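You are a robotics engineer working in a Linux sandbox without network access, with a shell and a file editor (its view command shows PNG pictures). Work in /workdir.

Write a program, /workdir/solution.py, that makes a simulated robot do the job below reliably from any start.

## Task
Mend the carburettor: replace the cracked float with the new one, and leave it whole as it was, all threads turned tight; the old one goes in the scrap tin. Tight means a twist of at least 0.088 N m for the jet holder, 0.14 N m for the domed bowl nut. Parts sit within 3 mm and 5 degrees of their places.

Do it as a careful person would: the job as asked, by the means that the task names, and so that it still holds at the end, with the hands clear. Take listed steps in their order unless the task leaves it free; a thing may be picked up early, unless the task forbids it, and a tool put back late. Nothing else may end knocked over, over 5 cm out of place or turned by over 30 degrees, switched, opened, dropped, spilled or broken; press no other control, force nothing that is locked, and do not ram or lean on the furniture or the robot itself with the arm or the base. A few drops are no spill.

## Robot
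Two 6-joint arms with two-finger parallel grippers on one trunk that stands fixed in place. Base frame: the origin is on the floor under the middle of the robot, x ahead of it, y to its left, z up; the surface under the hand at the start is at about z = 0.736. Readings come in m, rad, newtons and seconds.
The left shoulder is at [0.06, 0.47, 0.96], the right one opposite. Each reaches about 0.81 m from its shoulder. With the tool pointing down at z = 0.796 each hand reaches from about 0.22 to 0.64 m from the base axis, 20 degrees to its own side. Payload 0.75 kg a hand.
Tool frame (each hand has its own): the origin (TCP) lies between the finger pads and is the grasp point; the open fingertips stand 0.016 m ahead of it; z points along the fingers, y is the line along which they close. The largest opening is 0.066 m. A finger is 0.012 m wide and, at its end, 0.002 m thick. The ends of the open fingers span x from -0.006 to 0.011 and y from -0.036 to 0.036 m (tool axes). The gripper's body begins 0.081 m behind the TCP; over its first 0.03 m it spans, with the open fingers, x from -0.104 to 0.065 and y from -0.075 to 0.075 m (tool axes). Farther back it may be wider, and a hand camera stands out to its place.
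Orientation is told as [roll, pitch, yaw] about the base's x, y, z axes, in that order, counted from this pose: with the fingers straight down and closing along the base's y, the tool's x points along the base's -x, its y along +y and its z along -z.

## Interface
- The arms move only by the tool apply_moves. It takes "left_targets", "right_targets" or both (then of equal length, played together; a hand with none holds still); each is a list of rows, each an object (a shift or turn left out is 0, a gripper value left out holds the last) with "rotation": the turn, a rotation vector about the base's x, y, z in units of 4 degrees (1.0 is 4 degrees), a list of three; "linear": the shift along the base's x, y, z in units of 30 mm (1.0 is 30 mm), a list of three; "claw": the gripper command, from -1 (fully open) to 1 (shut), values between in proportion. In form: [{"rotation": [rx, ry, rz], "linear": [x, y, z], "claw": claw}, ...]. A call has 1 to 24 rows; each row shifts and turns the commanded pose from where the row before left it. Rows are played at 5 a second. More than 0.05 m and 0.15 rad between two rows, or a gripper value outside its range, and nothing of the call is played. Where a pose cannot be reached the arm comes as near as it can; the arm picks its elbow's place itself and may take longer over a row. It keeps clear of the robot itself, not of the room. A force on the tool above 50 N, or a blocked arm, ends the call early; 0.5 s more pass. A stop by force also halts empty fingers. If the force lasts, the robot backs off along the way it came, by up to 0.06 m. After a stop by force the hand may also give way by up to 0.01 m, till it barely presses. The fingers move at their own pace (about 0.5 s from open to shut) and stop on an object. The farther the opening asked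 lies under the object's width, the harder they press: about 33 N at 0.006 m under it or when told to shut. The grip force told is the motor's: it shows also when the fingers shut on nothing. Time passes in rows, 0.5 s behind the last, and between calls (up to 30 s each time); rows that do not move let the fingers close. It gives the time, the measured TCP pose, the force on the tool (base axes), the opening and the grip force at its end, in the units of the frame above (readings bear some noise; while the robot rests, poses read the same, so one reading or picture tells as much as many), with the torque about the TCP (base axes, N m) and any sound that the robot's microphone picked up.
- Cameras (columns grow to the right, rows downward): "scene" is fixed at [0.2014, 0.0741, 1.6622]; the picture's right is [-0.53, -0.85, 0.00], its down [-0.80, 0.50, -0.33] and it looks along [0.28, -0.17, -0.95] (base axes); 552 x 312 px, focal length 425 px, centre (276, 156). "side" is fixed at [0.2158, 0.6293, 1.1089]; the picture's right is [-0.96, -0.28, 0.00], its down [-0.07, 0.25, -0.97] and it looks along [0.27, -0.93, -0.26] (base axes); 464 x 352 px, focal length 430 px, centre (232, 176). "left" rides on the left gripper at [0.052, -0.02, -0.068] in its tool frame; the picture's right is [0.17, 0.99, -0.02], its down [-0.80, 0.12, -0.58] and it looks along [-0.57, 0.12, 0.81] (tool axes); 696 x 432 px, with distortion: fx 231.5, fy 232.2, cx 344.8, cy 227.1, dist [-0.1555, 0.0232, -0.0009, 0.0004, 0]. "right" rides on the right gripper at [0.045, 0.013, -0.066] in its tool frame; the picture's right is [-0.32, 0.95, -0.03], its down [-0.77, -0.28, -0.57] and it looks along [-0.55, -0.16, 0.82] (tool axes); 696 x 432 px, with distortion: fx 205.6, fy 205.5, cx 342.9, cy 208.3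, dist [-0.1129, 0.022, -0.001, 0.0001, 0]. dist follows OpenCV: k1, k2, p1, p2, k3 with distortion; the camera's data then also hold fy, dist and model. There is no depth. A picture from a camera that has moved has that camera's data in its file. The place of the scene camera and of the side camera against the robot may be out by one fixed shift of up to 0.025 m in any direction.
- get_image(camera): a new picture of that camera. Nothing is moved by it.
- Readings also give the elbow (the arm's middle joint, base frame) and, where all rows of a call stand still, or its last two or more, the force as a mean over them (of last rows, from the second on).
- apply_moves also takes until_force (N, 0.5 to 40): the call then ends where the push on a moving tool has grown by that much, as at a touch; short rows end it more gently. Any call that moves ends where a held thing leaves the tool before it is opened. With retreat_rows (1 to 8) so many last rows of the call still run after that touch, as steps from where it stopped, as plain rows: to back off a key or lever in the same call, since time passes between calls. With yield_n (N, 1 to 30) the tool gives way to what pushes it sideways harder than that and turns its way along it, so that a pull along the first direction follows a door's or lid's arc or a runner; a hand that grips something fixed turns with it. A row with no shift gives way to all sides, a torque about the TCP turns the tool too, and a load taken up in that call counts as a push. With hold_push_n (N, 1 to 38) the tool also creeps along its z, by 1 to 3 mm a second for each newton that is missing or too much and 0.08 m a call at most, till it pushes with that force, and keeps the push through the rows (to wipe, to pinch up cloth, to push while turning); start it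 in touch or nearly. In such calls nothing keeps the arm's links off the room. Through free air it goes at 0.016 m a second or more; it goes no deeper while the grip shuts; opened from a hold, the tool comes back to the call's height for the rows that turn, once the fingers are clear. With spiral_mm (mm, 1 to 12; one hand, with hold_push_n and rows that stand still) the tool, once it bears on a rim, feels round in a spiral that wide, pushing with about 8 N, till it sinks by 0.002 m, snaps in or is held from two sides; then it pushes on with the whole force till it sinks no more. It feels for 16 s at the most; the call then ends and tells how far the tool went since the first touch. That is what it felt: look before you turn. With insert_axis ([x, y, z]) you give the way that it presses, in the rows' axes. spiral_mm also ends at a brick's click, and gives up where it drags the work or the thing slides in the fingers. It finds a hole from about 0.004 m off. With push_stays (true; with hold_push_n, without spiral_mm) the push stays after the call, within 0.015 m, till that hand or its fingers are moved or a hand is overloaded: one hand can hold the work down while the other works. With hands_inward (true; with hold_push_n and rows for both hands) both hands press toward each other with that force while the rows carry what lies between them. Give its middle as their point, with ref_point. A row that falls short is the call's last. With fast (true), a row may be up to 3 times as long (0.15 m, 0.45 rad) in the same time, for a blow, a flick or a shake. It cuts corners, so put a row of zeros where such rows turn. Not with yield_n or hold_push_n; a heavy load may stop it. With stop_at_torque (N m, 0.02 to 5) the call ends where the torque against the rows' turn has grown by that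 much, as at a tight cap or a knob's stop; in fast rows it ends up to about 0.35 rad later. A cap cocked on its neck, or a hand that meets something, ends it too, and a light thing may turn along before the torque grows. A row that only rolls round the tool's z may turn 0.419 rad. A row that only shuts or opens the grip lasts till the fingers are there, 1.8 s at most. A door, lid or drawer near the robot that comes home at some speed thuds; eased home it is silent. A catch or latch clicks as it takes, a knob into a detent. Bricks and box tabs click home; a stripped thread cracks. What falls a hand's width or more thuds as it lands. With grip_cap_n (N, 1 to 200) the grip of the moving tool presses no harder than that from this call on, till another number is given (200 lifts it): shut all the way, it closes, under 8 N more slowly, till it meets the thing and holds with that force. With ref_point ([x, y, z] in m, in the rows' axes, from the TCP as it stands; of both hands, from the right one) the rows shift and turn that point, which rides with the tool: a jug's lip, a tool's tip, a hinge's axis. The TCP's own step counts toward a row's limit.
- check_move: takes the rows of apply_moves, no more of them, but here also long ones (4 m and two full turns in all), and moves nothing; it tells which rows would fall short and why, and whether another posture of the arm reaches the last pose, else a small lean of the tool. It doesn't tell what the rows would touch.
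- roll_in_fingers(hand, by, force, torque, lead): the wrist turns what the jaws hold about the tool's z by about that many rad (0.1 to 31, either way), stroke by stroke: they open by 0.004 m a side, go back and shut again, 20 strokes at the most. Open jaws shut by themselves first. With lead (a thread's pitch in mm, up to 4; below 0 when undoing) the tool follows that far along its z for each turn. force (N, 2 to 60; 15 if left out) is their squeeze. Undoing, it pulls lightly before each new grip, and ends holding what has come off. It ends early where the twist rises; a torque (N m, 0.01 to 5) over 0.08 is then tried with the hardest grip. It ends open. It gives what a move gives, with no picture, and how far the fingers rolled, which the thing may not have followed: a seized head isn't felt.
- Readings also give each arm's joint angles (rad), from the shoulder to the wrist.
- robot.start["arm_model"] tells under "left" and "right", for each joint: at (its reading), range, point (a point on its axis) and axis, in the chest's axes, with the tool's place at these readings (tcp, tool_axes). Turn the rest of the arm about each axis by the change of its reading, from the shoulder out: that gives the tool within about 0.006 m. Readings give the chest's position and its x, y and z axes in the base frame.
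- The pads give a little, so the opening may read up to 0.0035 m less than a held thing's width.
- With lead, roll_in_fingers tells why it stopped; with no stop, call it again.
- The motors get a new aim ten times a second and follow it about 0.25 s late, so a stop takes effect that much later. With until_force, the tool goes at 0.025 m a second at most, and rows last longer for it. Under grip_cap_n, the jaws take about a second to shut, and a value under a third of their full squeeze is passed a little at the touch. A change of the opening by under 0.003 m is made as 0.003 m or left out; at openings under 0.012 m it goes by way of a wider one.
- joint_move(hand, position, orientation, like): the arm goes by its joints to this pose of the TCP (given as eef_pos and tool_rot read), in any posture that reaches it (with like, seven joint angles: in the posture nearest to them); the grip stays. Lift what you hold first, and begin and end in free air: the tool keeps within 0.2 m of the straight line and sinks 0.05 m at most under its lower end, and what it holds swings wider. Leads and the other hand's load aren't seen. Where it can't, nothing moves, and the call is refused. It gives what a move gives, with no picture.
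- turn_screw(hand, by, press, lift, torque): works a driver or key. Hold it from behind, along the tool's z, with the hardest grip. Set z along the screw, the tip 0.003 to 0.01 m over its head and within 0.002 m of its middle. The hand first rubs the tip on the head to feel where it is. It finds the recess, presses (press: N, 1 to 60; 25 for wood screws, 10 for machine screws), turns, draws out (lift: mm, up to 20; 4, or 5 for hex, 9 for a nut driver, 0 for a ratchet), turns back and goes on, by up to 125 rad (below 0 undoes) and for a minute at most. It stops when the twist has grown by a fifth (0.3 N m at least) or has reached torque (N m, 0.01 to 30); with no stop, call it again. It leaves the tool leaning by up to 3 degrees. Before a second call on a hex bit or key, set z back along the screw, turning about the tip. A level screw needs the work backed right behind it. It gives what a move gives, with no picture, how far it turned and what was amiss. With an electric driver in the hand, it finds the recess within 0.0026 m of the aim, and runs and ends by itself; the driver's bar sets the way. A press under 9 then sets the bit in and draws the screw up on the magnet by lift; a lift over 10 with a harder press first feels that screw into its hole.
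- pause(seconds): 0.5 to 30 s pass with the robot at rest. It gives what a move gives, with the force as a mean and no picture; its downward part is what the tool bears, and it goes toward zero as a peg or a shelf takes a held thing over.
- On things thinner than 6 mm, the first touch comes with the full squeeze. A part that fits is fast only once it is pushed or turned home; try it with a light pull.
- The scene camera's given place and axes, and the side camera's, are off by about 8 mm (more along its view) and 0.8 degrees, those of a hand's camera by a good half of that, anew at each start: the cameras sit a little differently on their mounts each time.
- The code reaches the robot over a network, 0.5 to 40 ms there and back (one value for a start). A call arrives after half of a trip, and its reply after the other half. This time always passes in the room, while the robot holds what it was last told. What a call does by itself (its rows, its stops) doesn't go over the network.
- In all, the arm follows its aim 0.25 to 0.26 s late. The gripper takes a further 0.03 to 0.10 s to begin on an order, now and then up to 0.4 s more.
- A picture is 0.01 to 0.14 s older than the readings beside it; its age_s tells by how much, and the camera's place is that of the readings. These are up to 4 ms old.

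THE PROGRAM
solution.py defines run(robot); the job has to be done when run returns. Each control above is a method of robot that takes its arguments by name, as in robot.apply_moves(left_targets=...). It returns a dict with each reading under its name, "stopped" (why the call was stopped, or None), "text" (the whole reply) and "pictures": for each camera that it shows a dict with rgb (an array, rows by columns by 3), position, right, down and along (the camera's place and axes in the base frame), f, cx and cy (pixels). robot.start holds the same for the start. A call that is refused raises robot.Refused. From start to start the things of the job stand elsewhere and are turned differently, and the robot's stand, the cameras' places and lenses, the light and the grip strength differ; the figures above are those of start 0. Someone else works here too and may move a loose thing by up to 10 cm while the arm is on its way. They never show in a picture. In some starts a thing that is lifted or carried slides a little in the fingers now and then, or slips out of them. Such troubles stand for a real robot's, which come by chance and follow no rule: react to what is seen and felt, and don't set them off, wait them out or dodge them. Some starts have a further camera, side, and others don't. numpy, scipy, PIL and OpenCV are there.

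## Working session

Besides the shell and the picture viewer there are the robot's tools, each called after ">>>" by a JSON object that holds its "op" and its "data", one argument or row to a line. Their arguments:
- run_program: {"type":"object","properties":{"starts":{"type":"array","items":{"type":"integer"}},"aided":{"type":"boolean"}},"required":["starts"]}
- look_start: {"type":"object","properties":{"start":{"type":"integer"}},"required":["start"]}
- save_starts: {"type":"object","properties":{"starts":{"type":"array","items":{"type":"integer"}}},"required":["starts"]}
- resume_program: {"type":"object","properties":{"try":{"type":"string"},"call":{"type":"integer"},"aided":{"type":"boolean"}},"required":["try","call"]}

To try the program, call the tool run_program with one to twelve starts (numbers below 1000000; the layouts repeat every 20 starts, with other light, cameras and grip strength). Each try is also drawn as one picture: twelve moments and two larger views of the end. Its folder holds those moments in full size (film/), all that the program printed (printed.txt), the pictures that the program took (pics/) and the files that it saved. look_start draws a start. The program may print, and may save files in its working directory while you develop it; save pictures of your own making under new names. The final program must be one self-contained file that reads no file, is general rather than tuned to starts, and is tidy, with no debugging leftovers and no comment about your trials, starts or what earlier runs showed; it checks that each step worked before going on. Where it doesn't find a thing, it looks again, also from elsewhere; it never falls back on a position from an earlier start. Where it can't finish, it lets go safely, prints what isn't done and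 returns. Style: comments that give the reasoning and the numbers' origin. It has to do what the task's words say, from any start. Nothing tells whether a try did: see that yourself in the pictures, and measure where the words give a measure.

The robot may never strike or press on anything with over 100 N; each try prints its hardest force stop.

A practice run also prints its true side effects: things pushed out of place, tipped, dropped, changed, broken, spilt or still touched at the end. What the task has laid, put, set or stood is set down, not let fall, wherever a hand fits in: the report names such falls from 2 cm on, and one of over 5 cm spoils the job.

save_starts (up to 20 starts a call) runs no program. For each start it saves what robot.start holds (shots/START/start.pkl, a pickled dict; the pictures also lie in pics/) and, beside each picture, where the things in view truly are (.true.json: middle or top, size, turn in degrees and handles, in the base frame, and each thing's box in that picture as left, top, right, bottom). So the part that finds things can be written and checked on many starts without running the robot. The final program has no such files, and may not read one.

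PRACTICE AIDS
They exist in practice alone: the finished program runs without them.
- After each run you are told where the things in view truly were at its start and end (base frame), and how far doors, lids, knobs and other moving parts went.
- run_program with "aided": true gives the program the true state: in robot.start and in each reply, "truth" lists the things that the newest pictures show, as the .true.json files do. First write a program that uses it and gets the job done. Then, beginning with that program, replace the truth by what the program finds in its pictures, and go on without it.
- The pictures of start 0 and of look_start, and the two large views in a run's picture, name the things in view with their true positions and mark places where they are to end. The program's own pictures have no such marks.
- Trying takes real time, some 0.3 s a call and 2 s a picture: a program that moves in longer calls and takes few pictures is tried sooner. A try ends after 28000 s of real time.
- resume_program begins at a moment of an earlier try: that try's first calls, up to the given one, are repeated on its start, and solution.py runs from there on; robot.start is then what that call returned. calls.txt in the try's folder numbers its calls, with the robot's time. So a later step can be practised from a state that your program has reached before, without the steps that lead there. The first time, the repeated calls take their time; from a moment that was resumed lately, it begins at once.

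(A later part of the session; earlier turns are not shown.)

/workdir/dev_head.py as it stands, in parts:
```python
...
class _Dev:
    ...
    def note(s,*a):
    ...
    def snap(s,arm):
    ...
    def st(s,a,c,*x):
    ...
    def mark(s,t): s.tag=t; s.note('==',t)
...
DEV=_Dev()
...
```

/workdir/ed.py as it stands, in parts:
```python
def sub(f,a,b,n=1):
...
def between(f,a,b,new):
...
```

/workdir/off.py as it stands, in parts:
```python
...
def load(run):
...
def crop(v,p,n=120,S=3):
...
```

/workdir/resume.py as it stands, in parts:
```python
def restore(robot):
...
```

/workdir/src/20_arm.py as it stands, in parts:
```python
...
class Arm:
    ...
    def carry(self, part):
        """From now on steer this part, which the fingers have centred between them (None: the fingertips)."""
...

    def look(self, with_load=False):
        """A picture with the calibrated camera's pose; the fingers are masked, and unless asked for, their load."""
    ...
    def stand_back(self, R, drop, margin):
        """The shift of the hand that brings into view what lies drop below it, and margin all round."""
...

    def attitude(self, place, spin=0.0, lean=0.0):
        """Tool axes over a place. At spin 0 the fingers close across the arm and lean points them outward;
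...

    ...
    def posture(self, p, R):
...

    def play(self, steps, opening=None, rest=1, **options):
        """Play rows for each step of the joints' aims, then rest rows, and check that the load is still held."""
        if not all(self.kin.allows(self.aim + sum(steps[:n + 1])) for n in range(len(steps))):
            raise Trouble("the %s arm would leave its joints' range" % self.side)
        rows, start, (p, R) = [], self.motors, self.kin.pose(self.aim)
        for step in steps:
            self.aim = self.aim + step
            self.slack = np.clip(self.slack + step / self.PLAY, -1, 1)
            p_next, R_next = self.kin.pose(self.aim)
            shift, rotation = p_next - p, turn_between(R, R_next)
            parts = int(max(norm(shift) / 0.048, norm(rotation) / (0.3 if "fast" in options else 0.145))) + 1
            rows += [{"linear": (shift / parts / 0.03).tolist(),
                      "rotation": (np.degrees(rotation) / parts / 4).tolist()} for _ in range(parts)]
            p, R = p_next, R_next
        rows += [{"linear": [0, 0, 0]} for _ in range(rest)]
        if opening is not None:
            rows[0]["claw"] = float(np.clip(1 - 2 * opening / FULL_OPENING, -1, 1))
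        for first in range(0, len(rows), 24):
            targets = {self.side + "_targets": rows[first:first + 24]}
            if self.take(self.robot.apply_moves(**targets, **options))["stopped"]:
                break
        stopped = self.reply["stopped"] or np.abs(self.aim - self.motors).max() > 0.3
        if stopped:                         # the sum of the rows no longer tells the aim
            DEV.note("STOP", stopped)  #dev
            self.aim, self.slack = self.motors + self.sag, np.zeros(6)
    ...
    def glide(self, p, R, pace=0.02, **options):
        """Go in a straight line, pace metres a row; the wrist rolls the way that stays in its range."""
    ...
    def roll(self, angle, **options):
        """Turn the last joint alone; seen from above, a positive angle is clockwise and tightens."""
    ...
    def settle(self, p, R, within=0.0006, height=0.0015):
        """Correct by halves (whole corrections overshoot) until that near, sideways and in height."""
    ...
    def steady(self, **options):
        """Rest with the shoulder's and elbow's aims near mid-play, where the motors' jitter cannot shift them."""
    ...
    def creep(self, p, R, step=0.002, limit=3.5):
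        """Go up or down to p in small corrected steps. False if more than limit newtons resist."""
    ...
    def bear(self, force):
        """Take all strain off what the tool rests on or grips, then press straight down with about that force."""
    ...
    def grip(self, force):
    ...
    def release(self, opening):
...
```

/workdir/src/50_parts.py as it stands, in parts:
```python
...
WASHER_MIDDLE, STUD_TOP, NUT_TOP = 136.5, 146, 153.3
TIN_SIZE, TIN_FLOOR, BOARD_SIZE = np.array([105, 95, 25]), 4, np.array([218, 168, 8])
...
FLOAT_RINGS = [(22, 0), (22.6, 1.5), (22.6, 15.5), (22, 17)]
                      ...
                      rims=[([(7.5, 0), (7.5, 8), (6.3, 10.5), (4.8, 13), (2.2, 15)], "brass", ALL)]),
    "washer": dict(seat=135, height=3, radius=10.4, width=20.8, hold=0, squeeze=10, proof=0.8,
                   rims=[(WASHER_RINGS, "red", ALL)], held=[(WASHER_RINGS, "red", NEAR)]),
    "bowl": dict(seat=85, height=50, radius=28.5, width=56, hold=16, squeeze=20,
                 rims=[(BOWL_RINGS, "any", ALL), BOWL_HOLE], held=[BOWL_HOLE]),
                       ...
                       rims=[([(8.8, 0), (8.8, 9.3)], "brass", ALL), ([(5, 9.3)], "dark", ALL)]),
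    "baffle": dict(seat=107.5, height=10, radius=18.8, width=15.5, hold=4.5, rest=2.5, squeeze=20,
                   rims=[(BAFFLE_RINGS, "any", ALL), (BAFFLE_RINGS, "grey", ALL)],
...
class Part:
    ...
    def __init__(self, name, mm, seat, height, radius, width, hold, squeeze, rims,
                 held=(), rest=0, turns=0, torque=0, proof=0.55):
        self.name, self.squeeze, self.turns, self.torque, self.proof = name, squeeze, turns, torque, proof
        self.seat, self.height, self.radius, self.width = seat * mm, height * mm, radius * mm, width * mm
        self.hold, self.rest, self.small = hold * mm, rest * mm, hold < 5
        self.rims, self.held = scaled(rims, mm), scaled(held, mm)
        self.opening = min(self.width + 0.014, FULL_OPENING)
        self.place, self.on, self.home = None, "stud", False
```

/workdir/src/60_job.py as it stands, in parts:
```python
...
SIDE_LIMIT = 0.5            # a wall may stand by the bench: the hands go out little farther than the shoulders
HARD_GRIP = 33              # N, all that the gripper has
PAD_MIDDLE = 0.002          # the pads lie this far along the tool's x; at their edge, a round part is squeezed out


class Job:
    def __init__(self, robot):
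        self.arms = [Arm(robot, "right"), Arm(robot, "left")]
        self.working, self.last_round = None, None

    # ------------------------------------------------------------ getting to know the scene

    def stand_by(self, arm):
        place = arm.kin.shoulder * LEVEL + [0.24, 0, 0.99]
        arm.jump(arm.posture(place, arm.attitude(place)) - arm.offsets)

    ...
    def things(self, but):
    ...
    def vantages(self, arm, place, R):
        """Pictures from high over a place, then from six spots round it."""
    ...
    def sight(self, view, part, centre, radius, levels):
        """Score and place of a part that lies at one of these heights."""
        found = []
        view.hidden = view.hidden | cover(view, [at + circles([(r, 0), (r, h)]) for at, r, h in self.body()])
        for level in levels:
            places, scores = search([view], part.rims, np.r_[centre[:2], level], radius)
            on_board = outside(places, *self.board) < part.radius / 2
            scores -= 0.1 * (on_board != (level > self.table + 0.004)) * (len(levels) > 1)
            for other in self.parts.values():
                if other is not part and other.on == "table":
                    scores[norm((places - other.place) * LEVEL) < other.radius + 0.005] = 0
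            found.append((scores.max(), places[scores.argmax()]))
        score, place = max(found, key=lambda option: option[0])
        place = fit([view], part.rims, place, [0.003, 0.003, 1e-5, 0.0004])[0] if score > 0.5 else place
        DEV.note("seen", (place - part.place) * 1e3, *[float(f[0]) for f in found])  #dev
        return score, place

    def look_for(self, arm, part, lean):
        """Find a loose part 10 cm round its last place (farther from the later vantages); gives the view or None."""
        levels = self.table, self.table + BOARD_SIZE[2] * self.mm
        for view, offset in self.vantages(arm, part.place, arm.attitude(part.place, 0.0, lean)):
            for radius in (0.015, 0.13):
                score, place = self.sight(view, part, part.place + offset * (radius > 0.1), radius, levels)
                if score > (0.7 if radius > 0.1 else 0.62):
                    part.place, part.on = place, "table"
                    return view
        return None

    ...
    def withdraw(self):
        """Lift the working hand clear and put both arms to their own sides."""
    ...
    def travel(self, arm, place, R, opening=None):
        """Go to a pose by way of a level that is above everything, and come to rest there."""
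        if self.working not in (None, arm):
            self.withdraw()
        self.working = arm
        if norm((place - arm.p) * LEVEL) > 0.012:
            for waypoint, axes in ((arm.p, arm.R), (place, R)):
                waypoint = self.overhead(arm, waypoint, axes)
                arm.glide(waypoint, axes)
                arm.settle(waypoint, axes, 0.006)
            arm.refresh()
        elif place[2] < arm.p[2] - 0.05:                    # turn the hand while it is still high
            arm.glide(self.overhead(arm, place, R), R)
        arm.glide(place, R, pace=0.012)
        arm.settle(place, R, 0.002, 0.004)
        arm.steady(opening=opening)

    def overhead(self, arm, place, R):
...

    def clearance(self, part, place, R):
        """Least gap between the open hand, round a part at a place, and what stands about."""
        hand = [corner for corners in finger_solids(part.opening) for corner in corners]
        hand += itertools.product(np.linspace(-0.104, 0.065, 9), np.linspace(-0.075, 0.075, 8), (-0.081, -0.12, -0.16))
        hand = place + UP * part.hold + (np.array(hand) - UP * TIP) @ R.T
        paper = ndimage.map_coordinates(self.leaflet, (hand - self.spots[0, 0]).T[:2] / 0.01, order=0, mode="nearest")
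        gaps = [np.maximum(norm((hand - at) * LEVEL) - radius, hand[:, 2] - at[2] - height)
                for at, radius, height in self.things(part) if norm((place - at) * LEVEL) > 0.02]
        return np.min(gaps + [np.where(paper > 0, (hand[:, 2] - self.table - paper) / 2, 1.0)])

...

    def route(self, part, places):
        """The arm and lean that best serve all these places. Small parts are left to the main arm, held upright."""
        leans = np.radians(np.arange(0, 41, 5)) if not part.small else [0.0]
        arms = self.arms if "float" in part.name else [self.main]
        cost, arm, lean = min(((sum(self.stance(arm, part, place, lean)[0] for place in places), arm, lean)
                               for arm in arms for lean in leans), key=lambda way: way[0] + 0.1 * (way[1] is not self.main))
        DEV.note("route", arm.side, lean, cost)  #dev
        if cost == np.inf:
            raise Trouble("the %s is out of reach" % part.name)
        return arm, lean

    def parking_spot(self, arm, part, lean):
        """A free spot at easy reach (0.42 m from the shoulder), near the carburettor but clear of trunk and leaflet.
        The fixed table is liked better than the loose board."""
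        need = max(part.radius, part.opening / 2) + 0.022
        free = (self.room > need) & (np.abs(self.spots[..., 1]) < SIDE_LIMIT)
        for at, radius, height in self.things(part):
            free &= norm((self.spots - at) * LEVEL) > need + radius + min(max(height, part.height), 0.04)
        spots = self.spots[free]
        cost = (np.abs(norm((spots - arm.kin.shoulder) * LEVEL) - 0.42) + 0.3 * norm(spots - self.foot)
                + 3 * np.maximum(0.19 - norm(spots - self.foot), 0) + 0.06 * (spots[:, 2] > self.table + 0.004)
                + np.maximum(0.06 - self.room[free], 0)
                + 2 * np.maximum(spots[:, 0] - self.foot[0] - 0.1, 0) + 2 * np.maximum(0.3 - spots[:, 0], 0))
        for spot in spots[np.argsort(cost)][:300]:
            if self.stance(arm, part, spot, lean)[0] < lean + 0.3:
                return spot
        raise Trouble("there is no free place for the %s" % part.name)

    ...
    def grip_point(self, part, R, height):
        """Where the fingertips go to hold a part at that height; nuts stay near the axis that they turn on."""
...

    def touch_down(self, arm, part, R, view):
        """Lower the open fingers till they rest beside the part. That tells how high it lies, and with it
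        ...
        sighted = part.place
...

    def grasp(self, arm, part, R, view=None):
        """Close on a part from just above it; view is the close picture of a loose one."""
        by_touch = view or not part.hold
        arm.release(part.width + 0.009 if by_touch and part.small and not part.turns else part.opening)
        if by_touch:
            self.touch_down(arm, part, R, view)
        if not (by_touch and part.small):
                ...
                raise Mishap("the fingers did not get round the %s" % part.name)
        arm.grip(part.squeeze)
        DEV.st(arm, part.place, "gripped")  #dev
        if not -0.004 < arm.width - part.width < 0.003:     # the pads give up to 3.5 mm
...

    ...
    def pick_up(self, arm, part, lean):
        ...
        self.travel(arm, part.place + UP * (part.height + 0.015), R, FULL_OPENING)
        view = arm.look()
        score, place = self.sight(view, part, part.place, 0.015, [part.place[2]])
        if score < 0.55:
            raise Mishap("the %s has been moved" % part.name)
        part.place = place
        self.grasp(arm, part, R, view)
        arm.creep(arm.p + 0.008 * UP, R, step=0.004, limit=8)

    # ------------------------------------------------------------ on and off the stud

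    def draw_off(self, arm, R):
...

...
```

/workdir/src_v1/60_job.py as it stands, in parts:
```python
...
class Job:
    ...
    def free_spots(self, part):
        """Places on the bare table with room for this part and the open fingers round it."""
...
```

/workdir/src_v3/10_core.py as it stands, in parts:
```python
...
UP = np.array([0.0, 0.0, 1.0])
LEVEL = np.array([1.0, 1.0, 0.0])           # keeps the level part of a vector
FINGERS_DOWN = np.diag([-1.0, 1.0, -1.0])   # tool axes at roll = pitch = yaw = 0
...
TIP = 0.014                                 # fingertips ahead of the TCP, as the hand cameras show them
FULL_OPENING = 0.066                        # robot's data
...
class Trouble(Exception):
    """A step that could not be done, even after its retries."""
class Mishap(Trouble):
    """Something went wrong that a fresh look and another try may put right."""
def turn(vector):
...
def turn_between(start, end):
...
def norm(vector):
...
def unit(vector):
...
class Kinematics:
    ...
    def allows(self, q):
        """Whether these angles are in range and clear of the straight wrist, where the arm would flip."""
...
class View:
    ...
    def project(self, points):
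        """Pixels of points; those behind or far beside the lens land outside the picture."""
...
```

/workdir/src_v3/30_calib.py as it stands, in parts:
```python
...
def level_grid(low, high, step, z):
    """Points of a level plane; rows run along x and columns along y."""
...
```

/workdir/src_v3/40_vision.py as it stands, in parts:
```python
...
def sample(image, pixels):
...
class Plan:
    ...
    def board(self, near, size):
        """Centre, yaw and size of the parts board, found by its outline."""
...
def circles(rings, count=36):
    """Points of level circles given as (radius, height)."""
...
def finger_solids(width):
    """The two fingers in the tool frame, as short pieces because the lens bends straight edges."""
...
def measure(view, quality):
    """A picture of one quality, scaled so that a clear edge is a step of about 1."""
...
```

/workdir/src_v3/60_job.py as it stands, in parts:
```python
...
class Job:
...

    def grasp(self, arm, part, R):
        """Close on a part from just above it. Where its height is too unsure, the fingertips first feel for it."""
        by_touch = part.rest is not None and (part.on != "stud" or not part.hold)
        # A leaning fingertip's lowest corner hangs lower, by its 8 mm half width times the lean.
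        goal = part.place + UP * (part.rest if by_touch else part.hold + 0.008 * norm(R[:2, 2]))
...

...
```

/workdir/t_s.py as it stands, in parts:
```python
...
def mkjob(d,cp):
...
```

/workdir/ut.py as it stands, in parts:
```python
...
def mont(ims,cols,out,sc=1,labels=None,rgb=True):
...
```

View /workdir/pics/a.png

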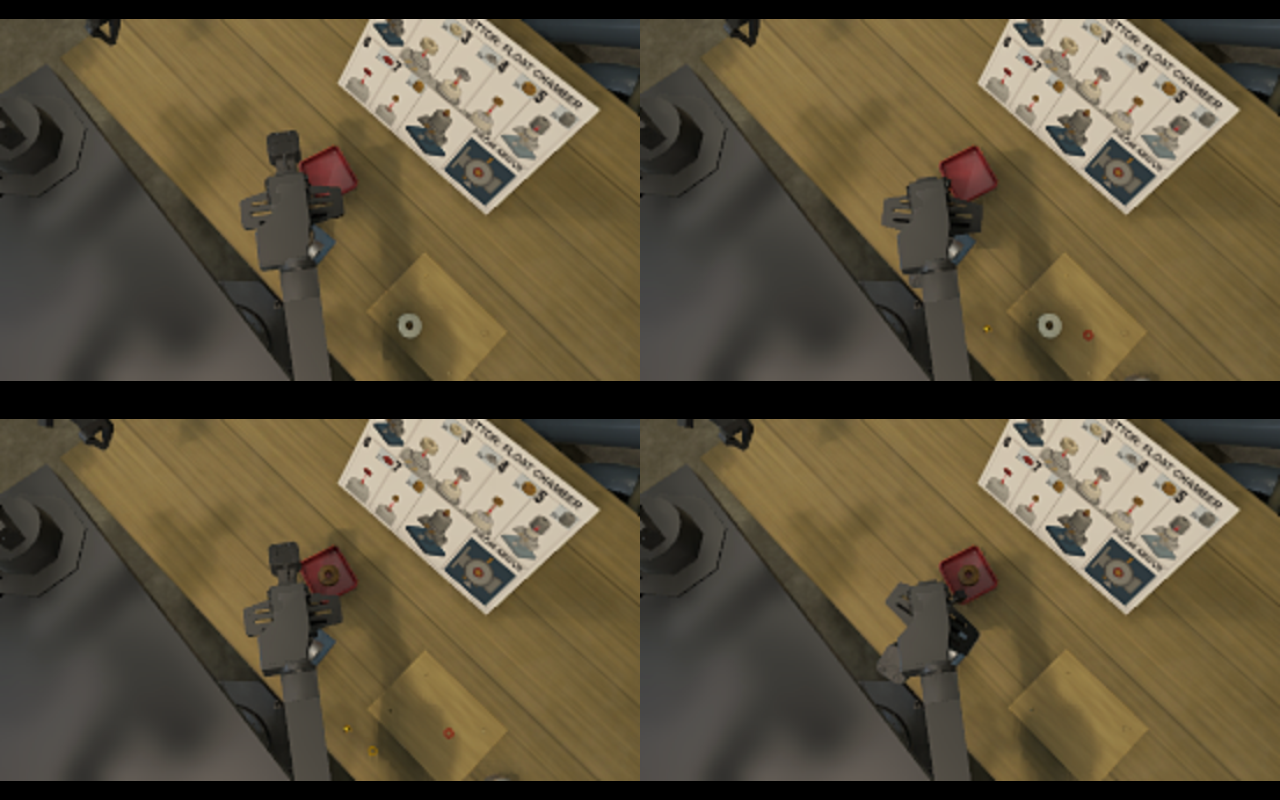

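```bash
cd /workdir && cp -r src src_v4 && cat ed.py && cat > e1.py <<'E'
from ed import *
J='60_job.py'
between(J,'    def touch_down(','    def grasp(','''    def touch_down(self, arm, part, R):
        """Lower the open fingers till they rest beside the part, which tells how high it lies.
        They may drag it or the board a little, so a loose part is sighted again from there."""
        level, loose = part.place[2], part.on == "table"
        for _ in range(5):
            goal = self.grip_point(part, R, part.rest)
            arm.creep(goal - 0.014 * UP, R, step=0.0015)
            arm.bear(1 if part.hold else 3)
            part.place = part.place + UP * (arm.p[2] - goal[2])
            if abs(part.place[2] - level) > (0.012 if loose else 0.006):
                break
            if loose:
                self.sight_again(arm, part, 0.35)
                goal = self.grip_point(part, R, part.rest)
            miss = (arm.p - goal) * LEVEL @ R
            DEV.note("touched", (part.place[2] - level) * 1e3, "miss", miss * 1e3)  #dev
            if abs(miss[0]) < (0.0015 if part.turns else 0.002) and abs(miss[1]) < 0.002 or not part.small:
                return
            arm.creep(np.r_[goal[:2], arm.p[2] + 0.003], R, limit=8)
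            arm.settle(np.r_[goal[:2], arm.p[2]], R)
        raise Mishap("the fingers did not get round the %s" % part.name)

''')
sub(J,'''    def grasp(self, arm, part, R, view=None):
        """Close on a part from just above it; view is the close picture of a loose one."""
        by_touch = view or not part.hold
''','''    def grasp(self, arm, part, R):
        """Close on a part from just above it."""
        by_touch = part.on == "table" or not part.hold
''')
sub(J,'self.touch_down(arm, part, R, view)','self.touch_down(arm, part, R)')
sub(J,'''        view = arm.look()
        score, place = self.sight(view, part, part.place, 0.015, [part.place[2]])
        if score < 0.55:
            raise Mishap("the %s has been moved" % part.name)
        part.place = place
        self.grasp(arm, part, R, view)
''','''        self.sight_again(arm, part, 0.55)
        self.grasp(arm, part, R)
''')
sub(J,'''[0] if score > 0.5 else place''','''[0] if score > 0.35 else place''')
sub(J,'''    def look_for(self''','''    def sight_again(self, arm, part, least):
        score, place = self.sight(arm.look(), part, part.place, 0.015, [part.place[2]])
        if score < least:
            raise Mishap("the %s has been moved" % part.name)
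        part.place = place

    def look_for(self''')
E
python3 e1.py; python3 - <<'E'
import sys; sys.path.insert(0,'/workdir')
import re,glob
for f in sorted(glob.glob('/workdir/runs/025*/notes.txt')):
    tag=''
    for l in open(f):
        if '==' in l: tag=l.split('==')[1].strip()
        if 'touched' in l and int(l.split()[0])<(1510 if '101' in f else 9999): print(f[-13:-10],tag[-11:],l.split('miss')[1].strip(),end='; ')
E
```

```text
def sub(f,a,b,n=1):
    s=open('/workdir/src/'+f).read(); assert s.count(a)==n,(a,s.count(a)); open('/workdir/src/'+f,'w').write(s.replace(a,b))
def between(f,a,b,new):
    s=open('/workdir/src/'+f).read(); assert s.count(a)==1,a; i=s.index(a); j=s.index(b,i+1) if b else len(s); open('/workdir/src/'+f,'w').write(s[:i]+new+s[j:])
101 take washer [-0.3   0.15  0.  ]; 101 k new float [0.7  0.38 0.  ]; 101 pick baffle [-0.89 -1.37  0.  ]; 102 take washer [-2.05 -0.02  0.  ]; 102 take washer [-2.14 -0.06  0.  ]; 102 take washer [-0.82  0.19  0.  ]; 102 k new float [-4.09  0.13  0.  ]; 102 pick baffle [-2.16  0.32  0.  ]; 102 pick baffle [0.15 0.12 0.  ]; 102  jet holder [-0.56  0.38  0.  ]; 102 pick bowl [-1.93  0.01  0.  ]; 102 pick washer [-2.55 -0.31  0.  ]; 102 pick washer [-1.57 -0.18  0.  ]; 102 k domed nut [-3.41 -1.42  0.  ]; 102 k domed nut [ 0.85 -0.1   0.  ]; 112 take washer [-0.5   0.07  0.  ]; 112 take washer [-0.15  0.37  0.  ]; 112 k new float [0.08 0.5  0.  ]; 112 pick baffle [-0.96  0.31  0.  ]; 112  jet holder [-1.33 -0.15  0.  ]; 112  jet holder [-1.84  0.1   0.  ]; 112  jet holder [-0.35  0.59  0.  ]; 112 pick bowl [0.44 0.39 0.  ]; 112 pick washer [1.39 0.82 0.  ]; 112 k domed nut [-1.38 -0.56  0.  ]; 112 k domed nut [-1.88 -0.22  0.  ]; 112 k domed nut [-3.17  1.81  0.  ]; 112 k domed nut [-2.08  0.63  0.  ]; 112 k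 domed nut [-2.14  0.72  0.  ]; 112 k domed nut [-3.4  -0.49  0.  ]; 112 k domed nut [-1.13 -0.26  0.  ]; 113 take washer [-0.82  0.24  0.  ]; 113 k new float [-1.56 -0.04  0.14]; 113 pick baffle [-3.17 -1.02  0.  ]; 113 pick baffle [-0.53  0.41  0.  ]; 113  jet holder [ 0.6  -0.26  0.  ]; 113 pick bowl [ 0.07 -0.42 -0.01]; 113 pick washer [ 0.31 -0.41  0.  ]; 113 pick washer [ 0.05 -0.68  0.  ]; 113 k domed nut [-2.8  -0.43  0.  ]; 113 k domed nut [0.44 0.07 0.  ]; 
```

```bash
cd /workdir && cat > e1.py <<'E'
from ed import *
J='60_job.py'
between(J,'    def touch_down(','        arm.grip(part.squeeze)\n        DEV.st(arm, part.place, "gripped")','''    def touch_down(self, arm, part, R):
        """Lower the open fingers till they rest beside the part, which tells how high it lies."""
        goal = self.grip_point(part, R, part.rest)
        arm.creep(goal - 0.014 * UP, R, step=0.0015)
        arm.bear(1 if part.hold else 3)
        DEV.st(arm, goal, "touched")  #dev
        if abs(arm.p[2] - goal[2]) > (0.012 if part.on == "table" else 0.006):
            raise Mishap("the fingers did not get round the %s" % part.name)
        part.place = part.place + UP * (arm.p[2] - goal[2])

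    def rest_round(self, arm, part, R):
        """Bring the fingertips to rest on both sides of a part that is too thin to take from a hover."""
        arm.release(part.width + 0.009)
        for _ in range(5):
            self.touch_down(arm, part, R)
            if part.on == "table":
                self.sight_again(arm, part, 0.35)
            goal = self.grip_point(part, R, 0)
            miss = (goal - arm.p) @ R
            DEV.note("miss", miss * 1e3)  #dev
            if -0.002 < miss[0] < 0.003 and abs(miss[1]) < 0.002:
                return True
            arm.creep(goal + 0.003 * UP, R, limit=8)
            arm.settle(np.r_[goal[:2], arm.p[2]], R)
        return False

    def hover_round(self, arm, part, R):
        """Bring the fingertips to both sides of a part, at its holding height."""
        arm.release(part.opening)
        if part.on == "table":
            self.touch_down(arm, part, R)
            free = arm.creep(self.grip_point(part, R, part.hold), R, limit=8)
            self.sight_again(arm, part, 0.35)       # the touch may have dragged the part or the board along
        else:
            free = arm.creep(self.grip_point(part, R, part.hold), R)
        goal = self.grip_point(part, R, part.hold)
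        if free:
            arm.settle(np.r_[goal[:2], max(goal[2], arm.p[2] - 0.001)], R)
            arm.steady()
        else:
            arm.bear(0)
        DEV.st(arm, goal, "pre-grip")  #dev
        return arm.p[2] < goal[2] + 0.003 and norm((arm.p - goal) * LEVEL) < 0.0025

    def grasp(self, arm, part, R):
        """Close on a part from just above it."""
        if not (self.hover_round if part.hold else self.rest_round)(arm, part, R):
            raise Mishap("the fingers did not get round the %s" % part.name)
''')
# ---- tipped parts: vision
open('/workdir/src/40_vision.py','a').write('''

def outline(views, images, solid, places):
    """How well the outline of a convex solid, given by its corners about a place, fits at each of some close places."""
    falls, middle = [], solid.mean(0)
    for view, image in zip(views, images):
        hull = cv2.convexHull(np.float32(view.project(places.mean(0) + solid)))[:, 0]
        way = np.r_[0, norm(np.roll(hull, -1, 0) - hull).cumsum() + 1e-6]
        edge = np.transpose([np.interp(np.arange(32) / 32 * way[-1], way[:-1], part, period=way[-1]) for part in hull.T])
        along = np.roll(edge, -1, 0) - np.roll(edge, 1, 0)
        outward = 1.3 * unit(along[:, ::-1] * [1, -1] + 1e-9)
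        pixels = view.project(places + middle)[:, None] + edge - view.project(places.mean(0) + middle)
        fall = sample(image, pixels - outward) - sample(image, pixels + outward)
        falls.append(np.clip(norm(fall) - 0.15 if fall.ndim == 3 else fall, -1, 1))
    falls = np.hstack(falls)
    return np.nansum(falls, 1) / np.maximum(np.isfinite(falls).sum(1), 0.6 * falls.shape[1])
''')
between(J,'    def clearance(','    def route(','''    def clearance(self, arm, part, place, R):
        """Least gap between what stands about and the open hand, wrist and forearm, round a part at a place."""
        hand = [corner for corners in finger_solids(part.opening) for corner in corners]
        hand += itertools.product(np.linspace(-0.104, 0.065, 9), np.linspace(-0.075, 0.075, 8), (-0.081, -0.12, -0.16))
        hand = place + UP * part.hold + (np.array(hand) - UP * TIP) @ R.T
        wrist = place - 0.22 * R[:, 2] + circles([(0.04, -0.03)], 8)
        hand = np.vstack([hand] + [wrist + share * (arm.kin.shoulder - wrist) for share in (0, 0.15, 0.3)])
        paper = ndimage.map_coordinates(self.leaflet, (hand - self.spots[0, 0]).T[:2] / 0.01, order=0, mode="nearest")
        gaps = [np.maximum(norm((hand - at) * LEVEL) - radius, hand[:, 2] - at[2] - height)
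                for at, radius, height in self.things(part) if norm((place - at) * LEVEL) > 0.02]
        return np.min(gaps + [np.where(paper > 0, (hand[:, 2] - self.table - paper) / 2, 1.0)])

    def strain(self, arm, part, place, R):
        """What speaks against these tool axes, at a place and high over it: a straight elbow or wrist, a near miss."""
        low, high = postures = [arm.kin.posture(np.r_[place[:2], z] - R[:, 2] * TIP, R)
                                for z in (place[2], self.table + STUD_TOP * self.mm + 0.012 + part.hold)]
        if not all(q is not None and arm.kin.allows(q) and q[2] > 0.25 and q[4] > 0.28 for q in postures):
            return np.inf
        gap = self.clearance(arm, part, place, R)
        return 2 * max(0.75 - high[2], 0) + 2 * max(0.45 - low[4], 0) + 30 * max(0.015 - gap, 0) + 300 * max(-gap, 0)

    def stance(self, arm, part, place, lean):
        """The cost and the tool axes of the best way for this arm to hold a part at a place with this lean.
        Scrap may go into the tin a little tilted: at 0.24 rad the float's edge dips by 5 mm."""
        tilts = (0, 0.12, -0.12, 0.24, -0.24) if norm((place - self.tin) * LEVEL) < 0.001 else (0,)
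        ways = [(lean + tilt + 1.5 * abs(tilt) + 0.1 * abs(spin), arm.attitude(place, spin, lean + tilt))
                for tilt in tilts for spin in (0, 0.3, -0.3, 0.6, -0.6, 1, -1, 1.5, -1.5, 2, -2, 2.6, -2.6)
                if lean + tilt == 0 or (lean + tilt > 0 and abs(spin) <= 0.6)]
        return min(((cost + self.strain(arm, part, place, R), R) for cost, R in ways), key=lambda way: way[0])

    def slant(self, arm, part, place, headings, farthest):
        """The cost and the tool axes that best point the fingers up to farthest (rad) toward one of the headings."""
        ways = [(farthest - lean, turn(UP * heading) @ turn([0, -lean, 0]) @ FINGERS_DOWN @ turn(UP * roll))
                for lean in np.linspace(farthest, 0, 4) for heading in headings for roll in (0, np.pi)]
        return min(((cost + 0.3 * self.strain(arm, part, place, R), R) for cost, R in ways), key=lambda way: way[0])

''')
between(J,'    def parking_spot(','        need = max(','''    def free_spots(self, arm, part):
        """Spots with room for a part. First come those at easy reach (0.42 m from the shoulder), near the
        carburettor but clear of trunk and leaflet; the fixed table is liked better than the loose board."""
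''')
sub(J,'''        for spot in spots[np.argsort(cost)][:300]:
''','''        return spots[np.argsort(cost)][:300]

    def parking_spot(self, arm, part, lean):
        for spot in self.free_spots(arm, part):
''')
sub(J,'''    # ------------------------------------------------------------ on and off the stud
''','''    def stand_up(self, arm, part):
        """Take a fallen part with the hand leaning one way, and set it down at a free spot leaning the other way."""
        DEV.mark("stand " + part.name)  #dev
        any_way = np.radians(np.arange(0, 360, 30))
        headings = any_way if part.axis[2] else [np.arctan2(*-part.axis[1::-1])]
        cost, R = self.slant(arm, part, part.place, headings, MOST_LEAN)
        if cost > 1.2:
            raise Trouble("the fallen %s cannot be reached" % part.name)
        middle = part.solid(part.axis).max(0)[2] / 2 * UP + part.place
        goal = middle + R @ [-0.003, 0, 0.004]
        self.travel(arm, goal + UP * (part.radius + 0.015), R, min(2 * part.radius + 0.016, FULL_OPENING))
        DEV.snap(arm)  #dev
        if not arm.creep(goal, R):
            arm.bear(0)
        arm.grip(part.squeeze)
        DEV.st(arm, goal, "gripped", float(cost))  #dev
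        if not 0.7 < arm.width / (2 * part.radius) < 1.2:
            raise Mishap("the fingers missed the %s" % part.name)
        part.place, axis = middle, part.axis @ arm.R
        arm.carry(part)
        DEV.snap(arm)  #dev
        lean = min(np.arccos(part.axis[2]) - np.arccos(-R[2, 2]), MOST_LEAN)
        cost, R, spot = min(((*self.slant(arm, part, spot, any_way, lean), spot)
                             for spot in self.free_spots(arm, part)[::20]), key=lambda way: round(way[0], 1))
        self.travel(arm, spot + UP * (part.radius + 0.025), R)
        if arm.creep(spot - 0.01 * UP, R):
            raise Trouble("nothing took the %s's weight" % part.name)
        DEV.st(arm, spot, "down", float(cost), arm.R @ axis)  #dev
        arm.bear(0)
        DEV.snap(arm)  #dev
        part.place, axis = np.r_[arm.p[:2], spot[2]], arm.R @ axis
        if axis[2] < 0.7:
            # Still on its edge, it would fall back; drawn along at 0.15 m/s as the fingers open, it trips forward.
            arm.carry(None)
            arm.glide(arm.p - 0.06 * unit(axis * LEVEL), R, pace=0.031, opening=FULL_OPENING, after=1)
        arm.release(FULL_OPENING)
        arm.creep(arm.p + UP * 2 * part.radius, R, step=0.004, limit=8)
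        DEV.snap(arm)  #dev

    # ------------------------------------------------------------ on and off the stud
''')
sub(J,'''

class Job:''','''
MOST_LEAN = np.radians(42)  # leaning farther, the gripper's body would meet the table before the fingers do


class Job:''')
sub(J,'squeezed out\n\nMOST','squeezed out\nMOST')
sub('20_arm.py','def play(self, steps, opening=None, rest=1, **options):','def play(self, steps, opening=None, after=0, rest=1, **options):')
sub('20_arm.py','rows[0]["claw"]','rows[after]["claw"]')
sub(J,'''        if norm((place - arm.p) * LEVEL) > 0.012:
            for''','''        low = min(place[2], arm.p[2]) < self.table + STUD_TOP * self.mm
        if norm((place - arm.p) * LEVEL) > 0.012 or (low and norm(turn_between(arm.R, R)) > 0.1):
            for''')
sub(J,'''        elif place[2] < arm.p[2] - 0.05:                    # turn the hand while it is still high
            arm.glide(self.overhead(arm, place, R), R)
''','')
sub('50_parts.py','''        self.place, self.on, self.home = None, "stud", False
''','''        self.place, self.axis, self.on, self.home = None, UP, "stud", False

    def solid(self, axis):
        """Its corners about the point that it lies on, when its own top points along axis."""
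        points = circles(self.shape, 24) @ turn(np.cross(UP, axis) * np.pi / 2).T * (axis[2] or 1)
        return points - np.r_[axis[:2] * self.height / 2, points[:, 2].min()]
''')
sub('50_parts.py','''        self.opening = min''','''        self.shape = np.array(FLOAT_RINGS) * mm if "float" in name else self.rims[0][0]
        self.opening = min''')
E
python3 e1.py && grep -n " CP " runs/025_start102/notes.txt && python3 - <<'E'
import sys; sys.path.insert(0,'/workdir')
from t_s import *
d=load('025_start102'); job=mkjob(d,'cp5'); a=job.main
print((a.kin.points-a.kin.tcp)@a.kin.tool*1e3)
for p in job.parts.values():
    if p.on=='table':
        t=time.time()
        print(p.name,p.place*1e3,[round(float(job.slant(a,p,p.place,[h],MOST_LEAN)[0]),2) for h in np.radians(np.arange(0,360,30))],time.time()-t)
p=job.parts['baffle']
print([round(float(job.slant(a,p,s,np.radians(np.arange(0,360,30)),MOST_LEAN)[0]),2) for s in job.free_spots(a,p)[::20]])
E
```

```text
10: 158 CP 0
40: 364 CP 1
59: 538 CP 2
74: 691 CP 3
100: 886 CP 4
115:1026 CP 5
133:1224 CP 6
150:1441 CP 7
167:1613 CP 8
195:1889 CP 9
212:2121 CP 10
229:2301 CP 11
[[ 256.71 -311.16  145.5 ]
 [ 256.94 -311.53   97.51]
 [ 190.54 -231.47 -190.13]
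 [  63.52  -77.14 -196.52]
 [  -0.04   -0.02 -199.71]
 [   0.06   -0.02  -95.  ]]
domed nut [ 312.75 -186.51  752.67] [0.0, 0.04, 0.56, 0.0, 0.08, 0.08, 0.06, 0.09, 0.37, 0.36, 0.39, 0.0] 0.36395907402038574
washer [ 451.32 -319.09  760.6 ] [0.23, 0.52, 0.29, 0.27, 0.27, 0.0, 0.0, 0.0, 0.07, 0.08, 0.07, 0.07] 0.30731749534606934
bowl [ 450.88 -449.47  752.67] [0.56, 0.0, 0.0, 0.0, 0.0, 0.0, 0.0, 0.0, 0.0, 0.0, 0.0, 0.0] 0.3146321773529053
jet holder [ 321.61 -248.51  752.67] [0.02, 0.75, 0.05, 0.03, 0.13, 0.11, 0.11, 0.08, 0.09, 0.02, 0.02, 0.09] 0.25344347953796387
baffle [ 318.82 -309.53  752.67] [0.0, 0.73, 0.0, 0.0, 0.0, 0.04, 0.09, 0.07, 0.05, 0.09, 0.05, 0.03] 0.24224567413330078
new float [ 400.   -257.52  760.2 ] [0.0, 0.53, 0.0, 0.0, 0.0, 0.0, 0.0, 0.0, 0.0, 0.0, 0.0, 0.0] 0.22986650466918945
[0.0, 0.0, 0.0, 0.0, 0.06, 1.35, 0.0, inf, 0.12, 0.0, inf, 0.86, inf, 2.21, inf]
```

```bash
cd /workdir && cat > e1.py <<'E'
from ed import *
J='60_job.py'
between(J,'    def slant(','    def route(','''    def slant(self, arm, part, place, headings, inner, outer):
        """The cost and the tool axes that lean a direction in the tool (inner) nearest to one in the room (outer)."""
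        ways = [turn(UP * heading) @ turn([0, lean, 0]) @ FINGERS_DOWN
                for lean in np.linspace(-MOST_LEAN, MOST_LEAN, 7) for heading in headings]
        return min(((np.arccos(0.9999 * outer @ R @ inner) + 0.3 * self.strain(arm, part, place, R), R) for R in ways),
                   key=lambda way: way[0])

''')
sub(J,'''        headings = any_way if part.axis[2] else [np.arctan2(*-part.axis[1::-1])]
        cost, R = self.slant(arm, part, part.place, headings, MOST_LEAN)
        if cost > 1.2:
''','''        headings = any_way if part.axis[2] else any_way[::6] + np.arctan2(*part.axis[1::-1])
        cost, R = self.slant(arm, part, part.place, headings, -UP, part.axis)
        if self.strain(arm, part, part.place, R) > 2:
''')
sub(J,'''        lean = min(np.arccos(part.axis[2]) - np.arccos(-R[2, 2]), MOST_LEAN)
''','')
sub(J,'spot, any_way, lean)','spot, any_way, axis, UP)')
sub(J,'''        return np.min(gaps + [np.where(paper > 0, (hand[:, 2] - self.table - paper) / 2, 1.0)])''','''        gaps += [np.where(paper > 0, (hand[:, 2] - self.table - paper) / 2, 1.0), SIDE_LIMIT + 0.13 - np.abs(hand[:, 1])]
        return np.min(gaps)''')
sub(J,'''    def look_for(self''','''    def sight_fallen(self, views, part, centre, radius, ways):
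        """Score, place and axis of a part that may lie on any face; ways is the number of level axes tried."""
        images, found = [measure(view, part.rims[0][1]) for view in views], []
        tiles = level_grid(centre[:2] - radius, centre[:2] + radius + 0.001, 0.03, 0).reshape(-1, 3)
        axes = [UP] + [-UP] * ("over" in part.falls) + list(circles([(1, 0)], ways)) * ("side" in part.falls)
        for axis, level, tile in itertools.product(axes, (self.table, self.table + BOARD_SIZE[2] * self.mm), tiles):
            places = level_grid(tile[:2] - 0.015, tile[:2] + 0.015, 0.0012, level).reshape(-1, 3)
            scores = outline(views, images, part.solid(axis), places)
            found.append((scores.max(), places[scores.argmax()], axis))
        return max(found, key=lambda option: option[0])

    def close_views(self, arm, part):
        views = []
        for spin in (2.1, 1.0, 0.0, -1.0, -2.1):
            R = arm.attitude(part.place, spin)
            place = part.place + UP * (2 * part.radius + 0.015) + arm.stand_back(R, 0.03, 0.02)
            if self.strain(arm, part, place, R) < 1.2:
                self.travel(arm, place, R, FULL_OPENING)
                views.append(arm.look())
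        return views

    def look_for(self''')
P='50_parts.py'
sub(P,'held=(), rest=0,','held=(), falls="side", rest=0,')
sub(P,'''        self.opening = min''','''        self.falls = falls
        self.opening = min''')
sub(P,'squeeze=10, proof=0.8,','squeeze=10, proof=0.8, falls="",')
sub(P,'hold=16, squeeze=20,','hold=16, squeeze=20, falls="side over",')
sub(P,'rest=2.5, squeeze=20,','rest=2.5, squeeze=20, falls="over",')
E
python3 e1.py; cat > x_tip.py <<'E'
TN={'domed nut':'domed bowl nut','jet holder':'jet holder','baffle':'baffle plate','bowl':'float bowl','new float':'float','washer':'washer','cracked float':'cracked float'}
def tr(robot,name):
    T=[o for o in robot.get_image(camera='right').get('truth',[]) if 'centre' in o and (o['name']=='float' if name=='new float' else o['name'].endswith(TN[name]))]
    DEV.note('TRUTH',name,*[(o['centre'],o['yaw'],o['tilt']) for o in T]); return T[0] if T else None
def knock(job,robot,name,heading):
    """practice only: lay an upright part on its side (the baffle falls on its hub)"""
    arm,part=job.main,job.parts[name]; job.look_for(arm,part,0.0); T0=tr(robot,name); off=part.place-T0['centre']
    any_way=np.radians(np.arange(0,360,30))+heading; DEV.mark('knock '+name)
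    R=job.slant(arm,part,part.place,any_way,-UP,-UP)[1]; middle=part.place+UP*part.height*(.7 if name=='baffle' else .5); goal=middle+R@[-.003,0,.004]
    job.travel(arm,goal+UP*(part.radius+.02),R,part.opening)
    if not arm.creep(goal,R): arm.bear(0)
    arm.grip(part.squeeze); DEV.st(arm,goal,'gripped',R[2,0]); part.place,axis=middle,UP@arm.R; arm.carry(part); DEV.snap(arm)
    cost,R,spot=min(((*job.slant(arm,part,s,any_way[::4],axis,-UP),s) for s in job.free_spots(arm,part)[7::20]),key=lambda w:round(w[0],1))
    job.travel(arm,spot+UP*(part.radius+.025),R); arm.creep(spot-.01*UP,R); DEV.st(arm,spot,'down',R[2,0],arm.R@axis); arm.bear(0); DEV.snap(arm)
    part.place=np.r_[arm.p[:2],spot[2]]; arm.release(FULL_OPENING); arm.creep(arm.p+UP*2*part.radius,R,step=.004,limit=8)
    return off
def see(job,robot,name,off):
    arm,part=job.main,job.parts[name]; DEV.mark('high '+name)
    view,_=next(job.vantages(arm,part.place+[.02,.03,0],arm.attitude(part.place))); T=tr(robot,name); tp=np.array(T['centre'])+off
    s,p,a=job.sight_fallen([view],part,part.place,.12,8); DEV.note('coarse',s,(p-tp)*1e3,a)
    part.place=np.r_[tp[:2],part.place[2]]; DEV.mark('close '+name)
    s,p,a=job.sight_fallen(job.close_views(arm,part),part,part.place,0,24); DEV.note('fine',s,(p-tp)*1e3,a)
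    DEV.data.setdefault('cases',[]).append((len(DEV.calls),name,tp,T))
    part.place,part.axis=p,a; return T
def run(robot):
    job,n0=restore(robot); arm=job.main
    for k,name in enumerate(NAMES):
        try:
            off=knock(job,robot,name,0.9*k+.3)
            for _ in range(3):
                T=see(job,robot,name,off)
                if T['tilt']<10 or job.parts[name].axis[2]>0: break
                job.stand_up(arm,job.parts[name])
        except Trouble as e:
            DEV.note('TROUBLE',e); arm.release(FULL_OPENING); job.withdraw()
    job.withdraw(); DEV.note('DONE')
NAMES=['domed nut','baffle','jet holder','bowl','new float']
E
python3 build.py dev resume.py 025_start102:cp5 x_tip.py
```

```text
1794 lines
```

>>> {"op": "resume_program", "data": {
  "try": "025_start102",
  "call": 1026,
  "aided": true
}}

```text
start 102: the program ran to its end; ended at 2105 s after 615 calls; force stops 0; side effects: none; picture: runs/026_start102/film.png
truly, at the start (base frame, m): carburettor body middle [0.345, -0.001, 0.817], turned -79.0 degrees; float middle [0.404, -0.256, 0.762], turned -23.0 degrees; float bowl middle [0.345, -0.001, 0.854], turned -79.0 degrees; red fibre washer middle [0.345, -0.001, 0.879], turned -79.0 degrees; domed bowl nut middle [0.345, -0.001, 0.888], turned -79.0 degrees; scrap tin top [0.479, 0.072, 0.75], turned -102.0 degrees; scrap tin middle [0.479, 0.072, 0.758], turned -102.0 degrees; carburettor parts board middle [0.451, -0.285, 0.754], turned -85.0 degrees
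truly, at the end (base frame, m): 
TypeError: 'NoneType' object is not subscriptable
```

```bash
cd /workdir; cut -c1-170 runs/026_start102/notes.txt | sed 's/T ttor body[^t]*t0/T/'
```

```text
   7 seen [-0.34 -0.57 -0.  ] 0.8564 0.6946
   8 TRUTH domed nut ([0.311, -0.185, 0.753], 36.0, 0)
   8 == knock domed nut
  36 gripped -0.6691 [1.9 4.6 2.5] w13.2 F0 
  37      T  bowl nut [310, -181, 754] y46 t0
  61 down 0.6691 [-0.72  0.68  0.12] [0.3 0.0 11.5] w12.9 F13 
  64      T  bowl nut [329, -415, 755] y-148 t81
  75 == high domed nut
  82 TRUTH domed nut ([0.325, -0.418, 0.753], -37.0, 90)
  82 coarse 0.958 [-0.48  0.8   0.  ] [-0.71  0.71  0.  ]
  82 == close domed nut
 112 fine 0.7255 [ 0.6 -0.6  0. ] [-0.71  0.71  0.  ]
 112 == stand domed nut
 118      T  bowl nut [325, -418, 753] y-37 t90
 141 gripped 0.8378 [0.1 1.0 -0.9] w14.9 F3 
 142      T  bowl nut [325, -419, 753] y173 t90
 150 STOP True
 151 TROUBLE the right arm was stopped on its way
 160 seen [ 0.16 -0.    0.  ] 0.9878 0.8835
 161 TRUTH baffle ([0.318, -0.308, 0.751], -107.0, 0)
 161 == knock baffle
 165 STOP True
 166 TROUBLE the right arm was stopped on its way
 175 seen [ 0.48 -0.01  0.  ] 1 0.8982
 176 TRUTH jet holder ([0.32, -0.247, 0.75], 131.0, 0)
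 176 == knock jet holder
 205 gripped -0.6691 [3.0 4.1 3.7] w15.8 F0 
 206      T et holder [323, -248, 750] y120 t1
 233 down 0.6691 [-0.47 -0.87  0.13] [0.4 1.5 10.7] w15.8 F13 
 235      T et holder [306, -208, 756] y133 t80
 245 == high jet holder
 254 TRUTH jet holder ([0.309, -0.212, 0.754], 152.0, 90)
 254 coarse 0.9246 [ 0.98 -0.03 -4.  ] [0.71 0.71 0.  ]
 254 == close jet holder
 286 fine 0.9235 [ 0.6  0.6 -4. ] [0.5  0.87 0.  ]
 286 == stand jet holder
 292      T et holder [309, -212, 754] y152 t90
 312 gripped 1.044 [0.0 -0.8 -1.2] w18.2 F1 
 313      T et holder [309, -212, 754] y-52 t90
 322 STOP True
 323 TROUBLE the right arm was stopped on its way
 332 seen [-0.1 -0.   0. ] 0.9265 0.7351
 333 TRUTH bowl ([0.451, -0.447, 0.77], -134.0, 0)
 333 == knock bowl
 374 gripped -0.6691 [-0.3 -0.0 -0.7] w54.5 F2 
 375      T loat bowl [451, -447, 770] y-134 t0
 405 down 0.6691 [0.61 0.78 0.11] [0.6 0.9 26.9] w54.5 F10 
 408      T loat bowl [460, -446, 775] y141 t86
 431 == high bowl
 438 TRUTH bowl ([0.462, -0.446, 0.774], 143.0, 90)
 438 coarse 0.6108 [-0.48 -1.72 -4.  ] [ 0.71 -0.71  0.  ]
 438 == close bowl
 470 fine 0.436 [ 0.6 -1.8 -4. ] [0.71 0.71 0.  ]
 470 == stand bowl
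 476      T loat bowl [462, -446, 774] y143 t90
 506 gripped 0.8378 [1.7 0.1 -1.0] w55.8 F2 
 507      T loat bowl [463, -447, 773] y143 t90
 537 down 0.1169 [-0.13  0.01  0.99] [1.4 0.0 24.6] w55.1 F7 
 540      T loat bowl [448, -447, 773] y-124 t5
 570      T
 570 == high bowl
 577 TRUTH bowl ([0.451, -0.446, 0.77], -125.0, 0)
 577 coarse 0.8422 [-0.02  0.3  -0.  ] [0. 0. 1.]
 577 == close bowl
 608 fine 0.6621 [ 0.6  0.6 -0. ] [0. 0. 1.]
 614 seen [ 5.3  -0.51  0.41] 0.9 0.9996
 615 TRUTH new float
 615 Traceback (most recent call last):
  File "solution.py", line 1792, in run
    try: _run(_Robot(robot))
         ~~~~^^^^^^^^^^^^^^^
  File "solution.py", line 1780, in run
    off=knock(job,robot,name,0.9*k+.3)
  File "solution.py", line 1758, in knock
    arm,part=job.main,job.parts[name]; job.look_for(arm,part,0.0); T0=tr(robot,name); off=part.place-T0['centre']
                                                                                                     ~~^^^^^^^^^^
TypeError: 'NoneType' object is not subscriptable
```

```bash
cd /workdir && python3 - <<'E'
from off import *
d=load('026_start102')
for a,b in((147,152),(161,167),(319,324)):
    for i in range(a,b):
        k=d['calls'][i]
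        if 'q' in k: print(i+1,k['name'],k['args'].get('right_targets'),k['q'],k['lag'],k['p']*1e3)
    print()
ims=[];lab=[]
for n,name,tp,T in d['data']['cases']:
    for v in [v for v in d['views'] if v.call<=n][-6:]:
        ims.append(crop(v,tp,*((130,2) if name=='bowl' else (65,4)))); lab.append(v.call)
mont(ims,6,'pics/a.png',labels=lab)
E
```

```text
148 apply_moves 2 [ 1.25  0.4   2.02 -0.84  1.09 -0.83] [-0.01  0.18  0.02 -0.08 -0.16  0.17] [ 301.33 -190.49  835.02]
149 apply_moves 2 [ 1.25  0.4   2.02 -0.84  1.09 -0.83] [-0.01  0.22  0.04 -0.09 -0.23  0.21] [ 301.33 -190.49  835.02]
150 apply_moves 2 [ 1.25  0.4   2.02 -0.84  1.09 -0.83] [-0.02  0.27  0.06 -0.11 -0.3   0.26] [ 301.33 -190.49  835.02]
151 joint_move None [ 1.25  0.4   2.02 -0.84  1.09 -0.83] [ 0.   -0.02 -0.01 -0.   -0.    0.  ] [ 300.9  -190.63  834.79]
152 apply_moves 2 [ 1.25  0.4   2.02 -0.84  1.09 -0.83] [ 0.   -0.02 -0.01 -0.   -0.    0.  ] [ 302.05 -191.31  830.4 ]

162 apply_moves 2 [ 0.56 -0.1   2.07 -0.    1.18  0.  ] [ 0.   -0.02 -0.01  0.    0.    0.  ] [ 318.99 -308.83  933.87]
163 apply_moves 23 [ 0.86 -0.43  2.57 -0.89  0.59 -1.77] [ 0.   -0.02  0.   -0.01 -0.    0.01] [ 319.98 -309.76  936.87]
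164 joint_move None [ 0.86 -0.43  2.57 -0.89  0.59 -1.77] [ 0.   -0.02  0.   -0.01 -0.    0.01] [ 319.98 -309.76  936.87]
165 apply_moves 24 [ 0.87 -0.    2.72 -1.92  0.48 -0.62] [ 0.    0.19  0.01 -0.3   0.1   0.35] [ 318.99 -307.27  827.6 ]
166 joint_move None [ 0.87 -0.    2.72 -1.92  0.48 -0.62] [-0.   -0.02 -0.01 -0.   -0.    0.  ] [ 318.49 -307.27  827.29]
167 apply_moves 2 [ 0.87 -0.    2.72 -1.91  0.48 -0.62] [-0.   -0.02 -0.01 -0.01 -0.    0.  ] [ 318.49 -307.29  827.29]

320 apply_moves 2 [ 1.22  0.4   2.02 -0.85  1.06 -0.83] [-0.01  0.22  0.03 -0.09 -0.2   0.19] [ 309.91 -189.52  835.6 ]
321 apply_moves 2 [ 1.22  0.4   2.02 -0.85  1.06 -0.83] [-0.02  0.27  0.04 -0.11 -0.27  0.23] [ 309.91 -189.52  835.6 ]
322 apply_moves 2 [ 1.22  0.4   2.02 -0.85  1.06 -0.83] [-0.03  0.32  0.06 -0.13 -0.33  0.27] [ 309.91 -189.52  835.6 ]
323 joint_move None [ 1.22  0.4   2.02 -0.85  1.06 -0.83] [ 0.   -0.02 -0.01  0.    0.   -0.  ] [ 309.81 -189.52  835.6 ]
324 apply_moves 2 [ 1.22  0.4   2.02 -0.85  1.06 -0.83] [ 0.   -0.02 -0.01  0.    0.   -0.  ] [ 311.14 -190.18  829.78]
```

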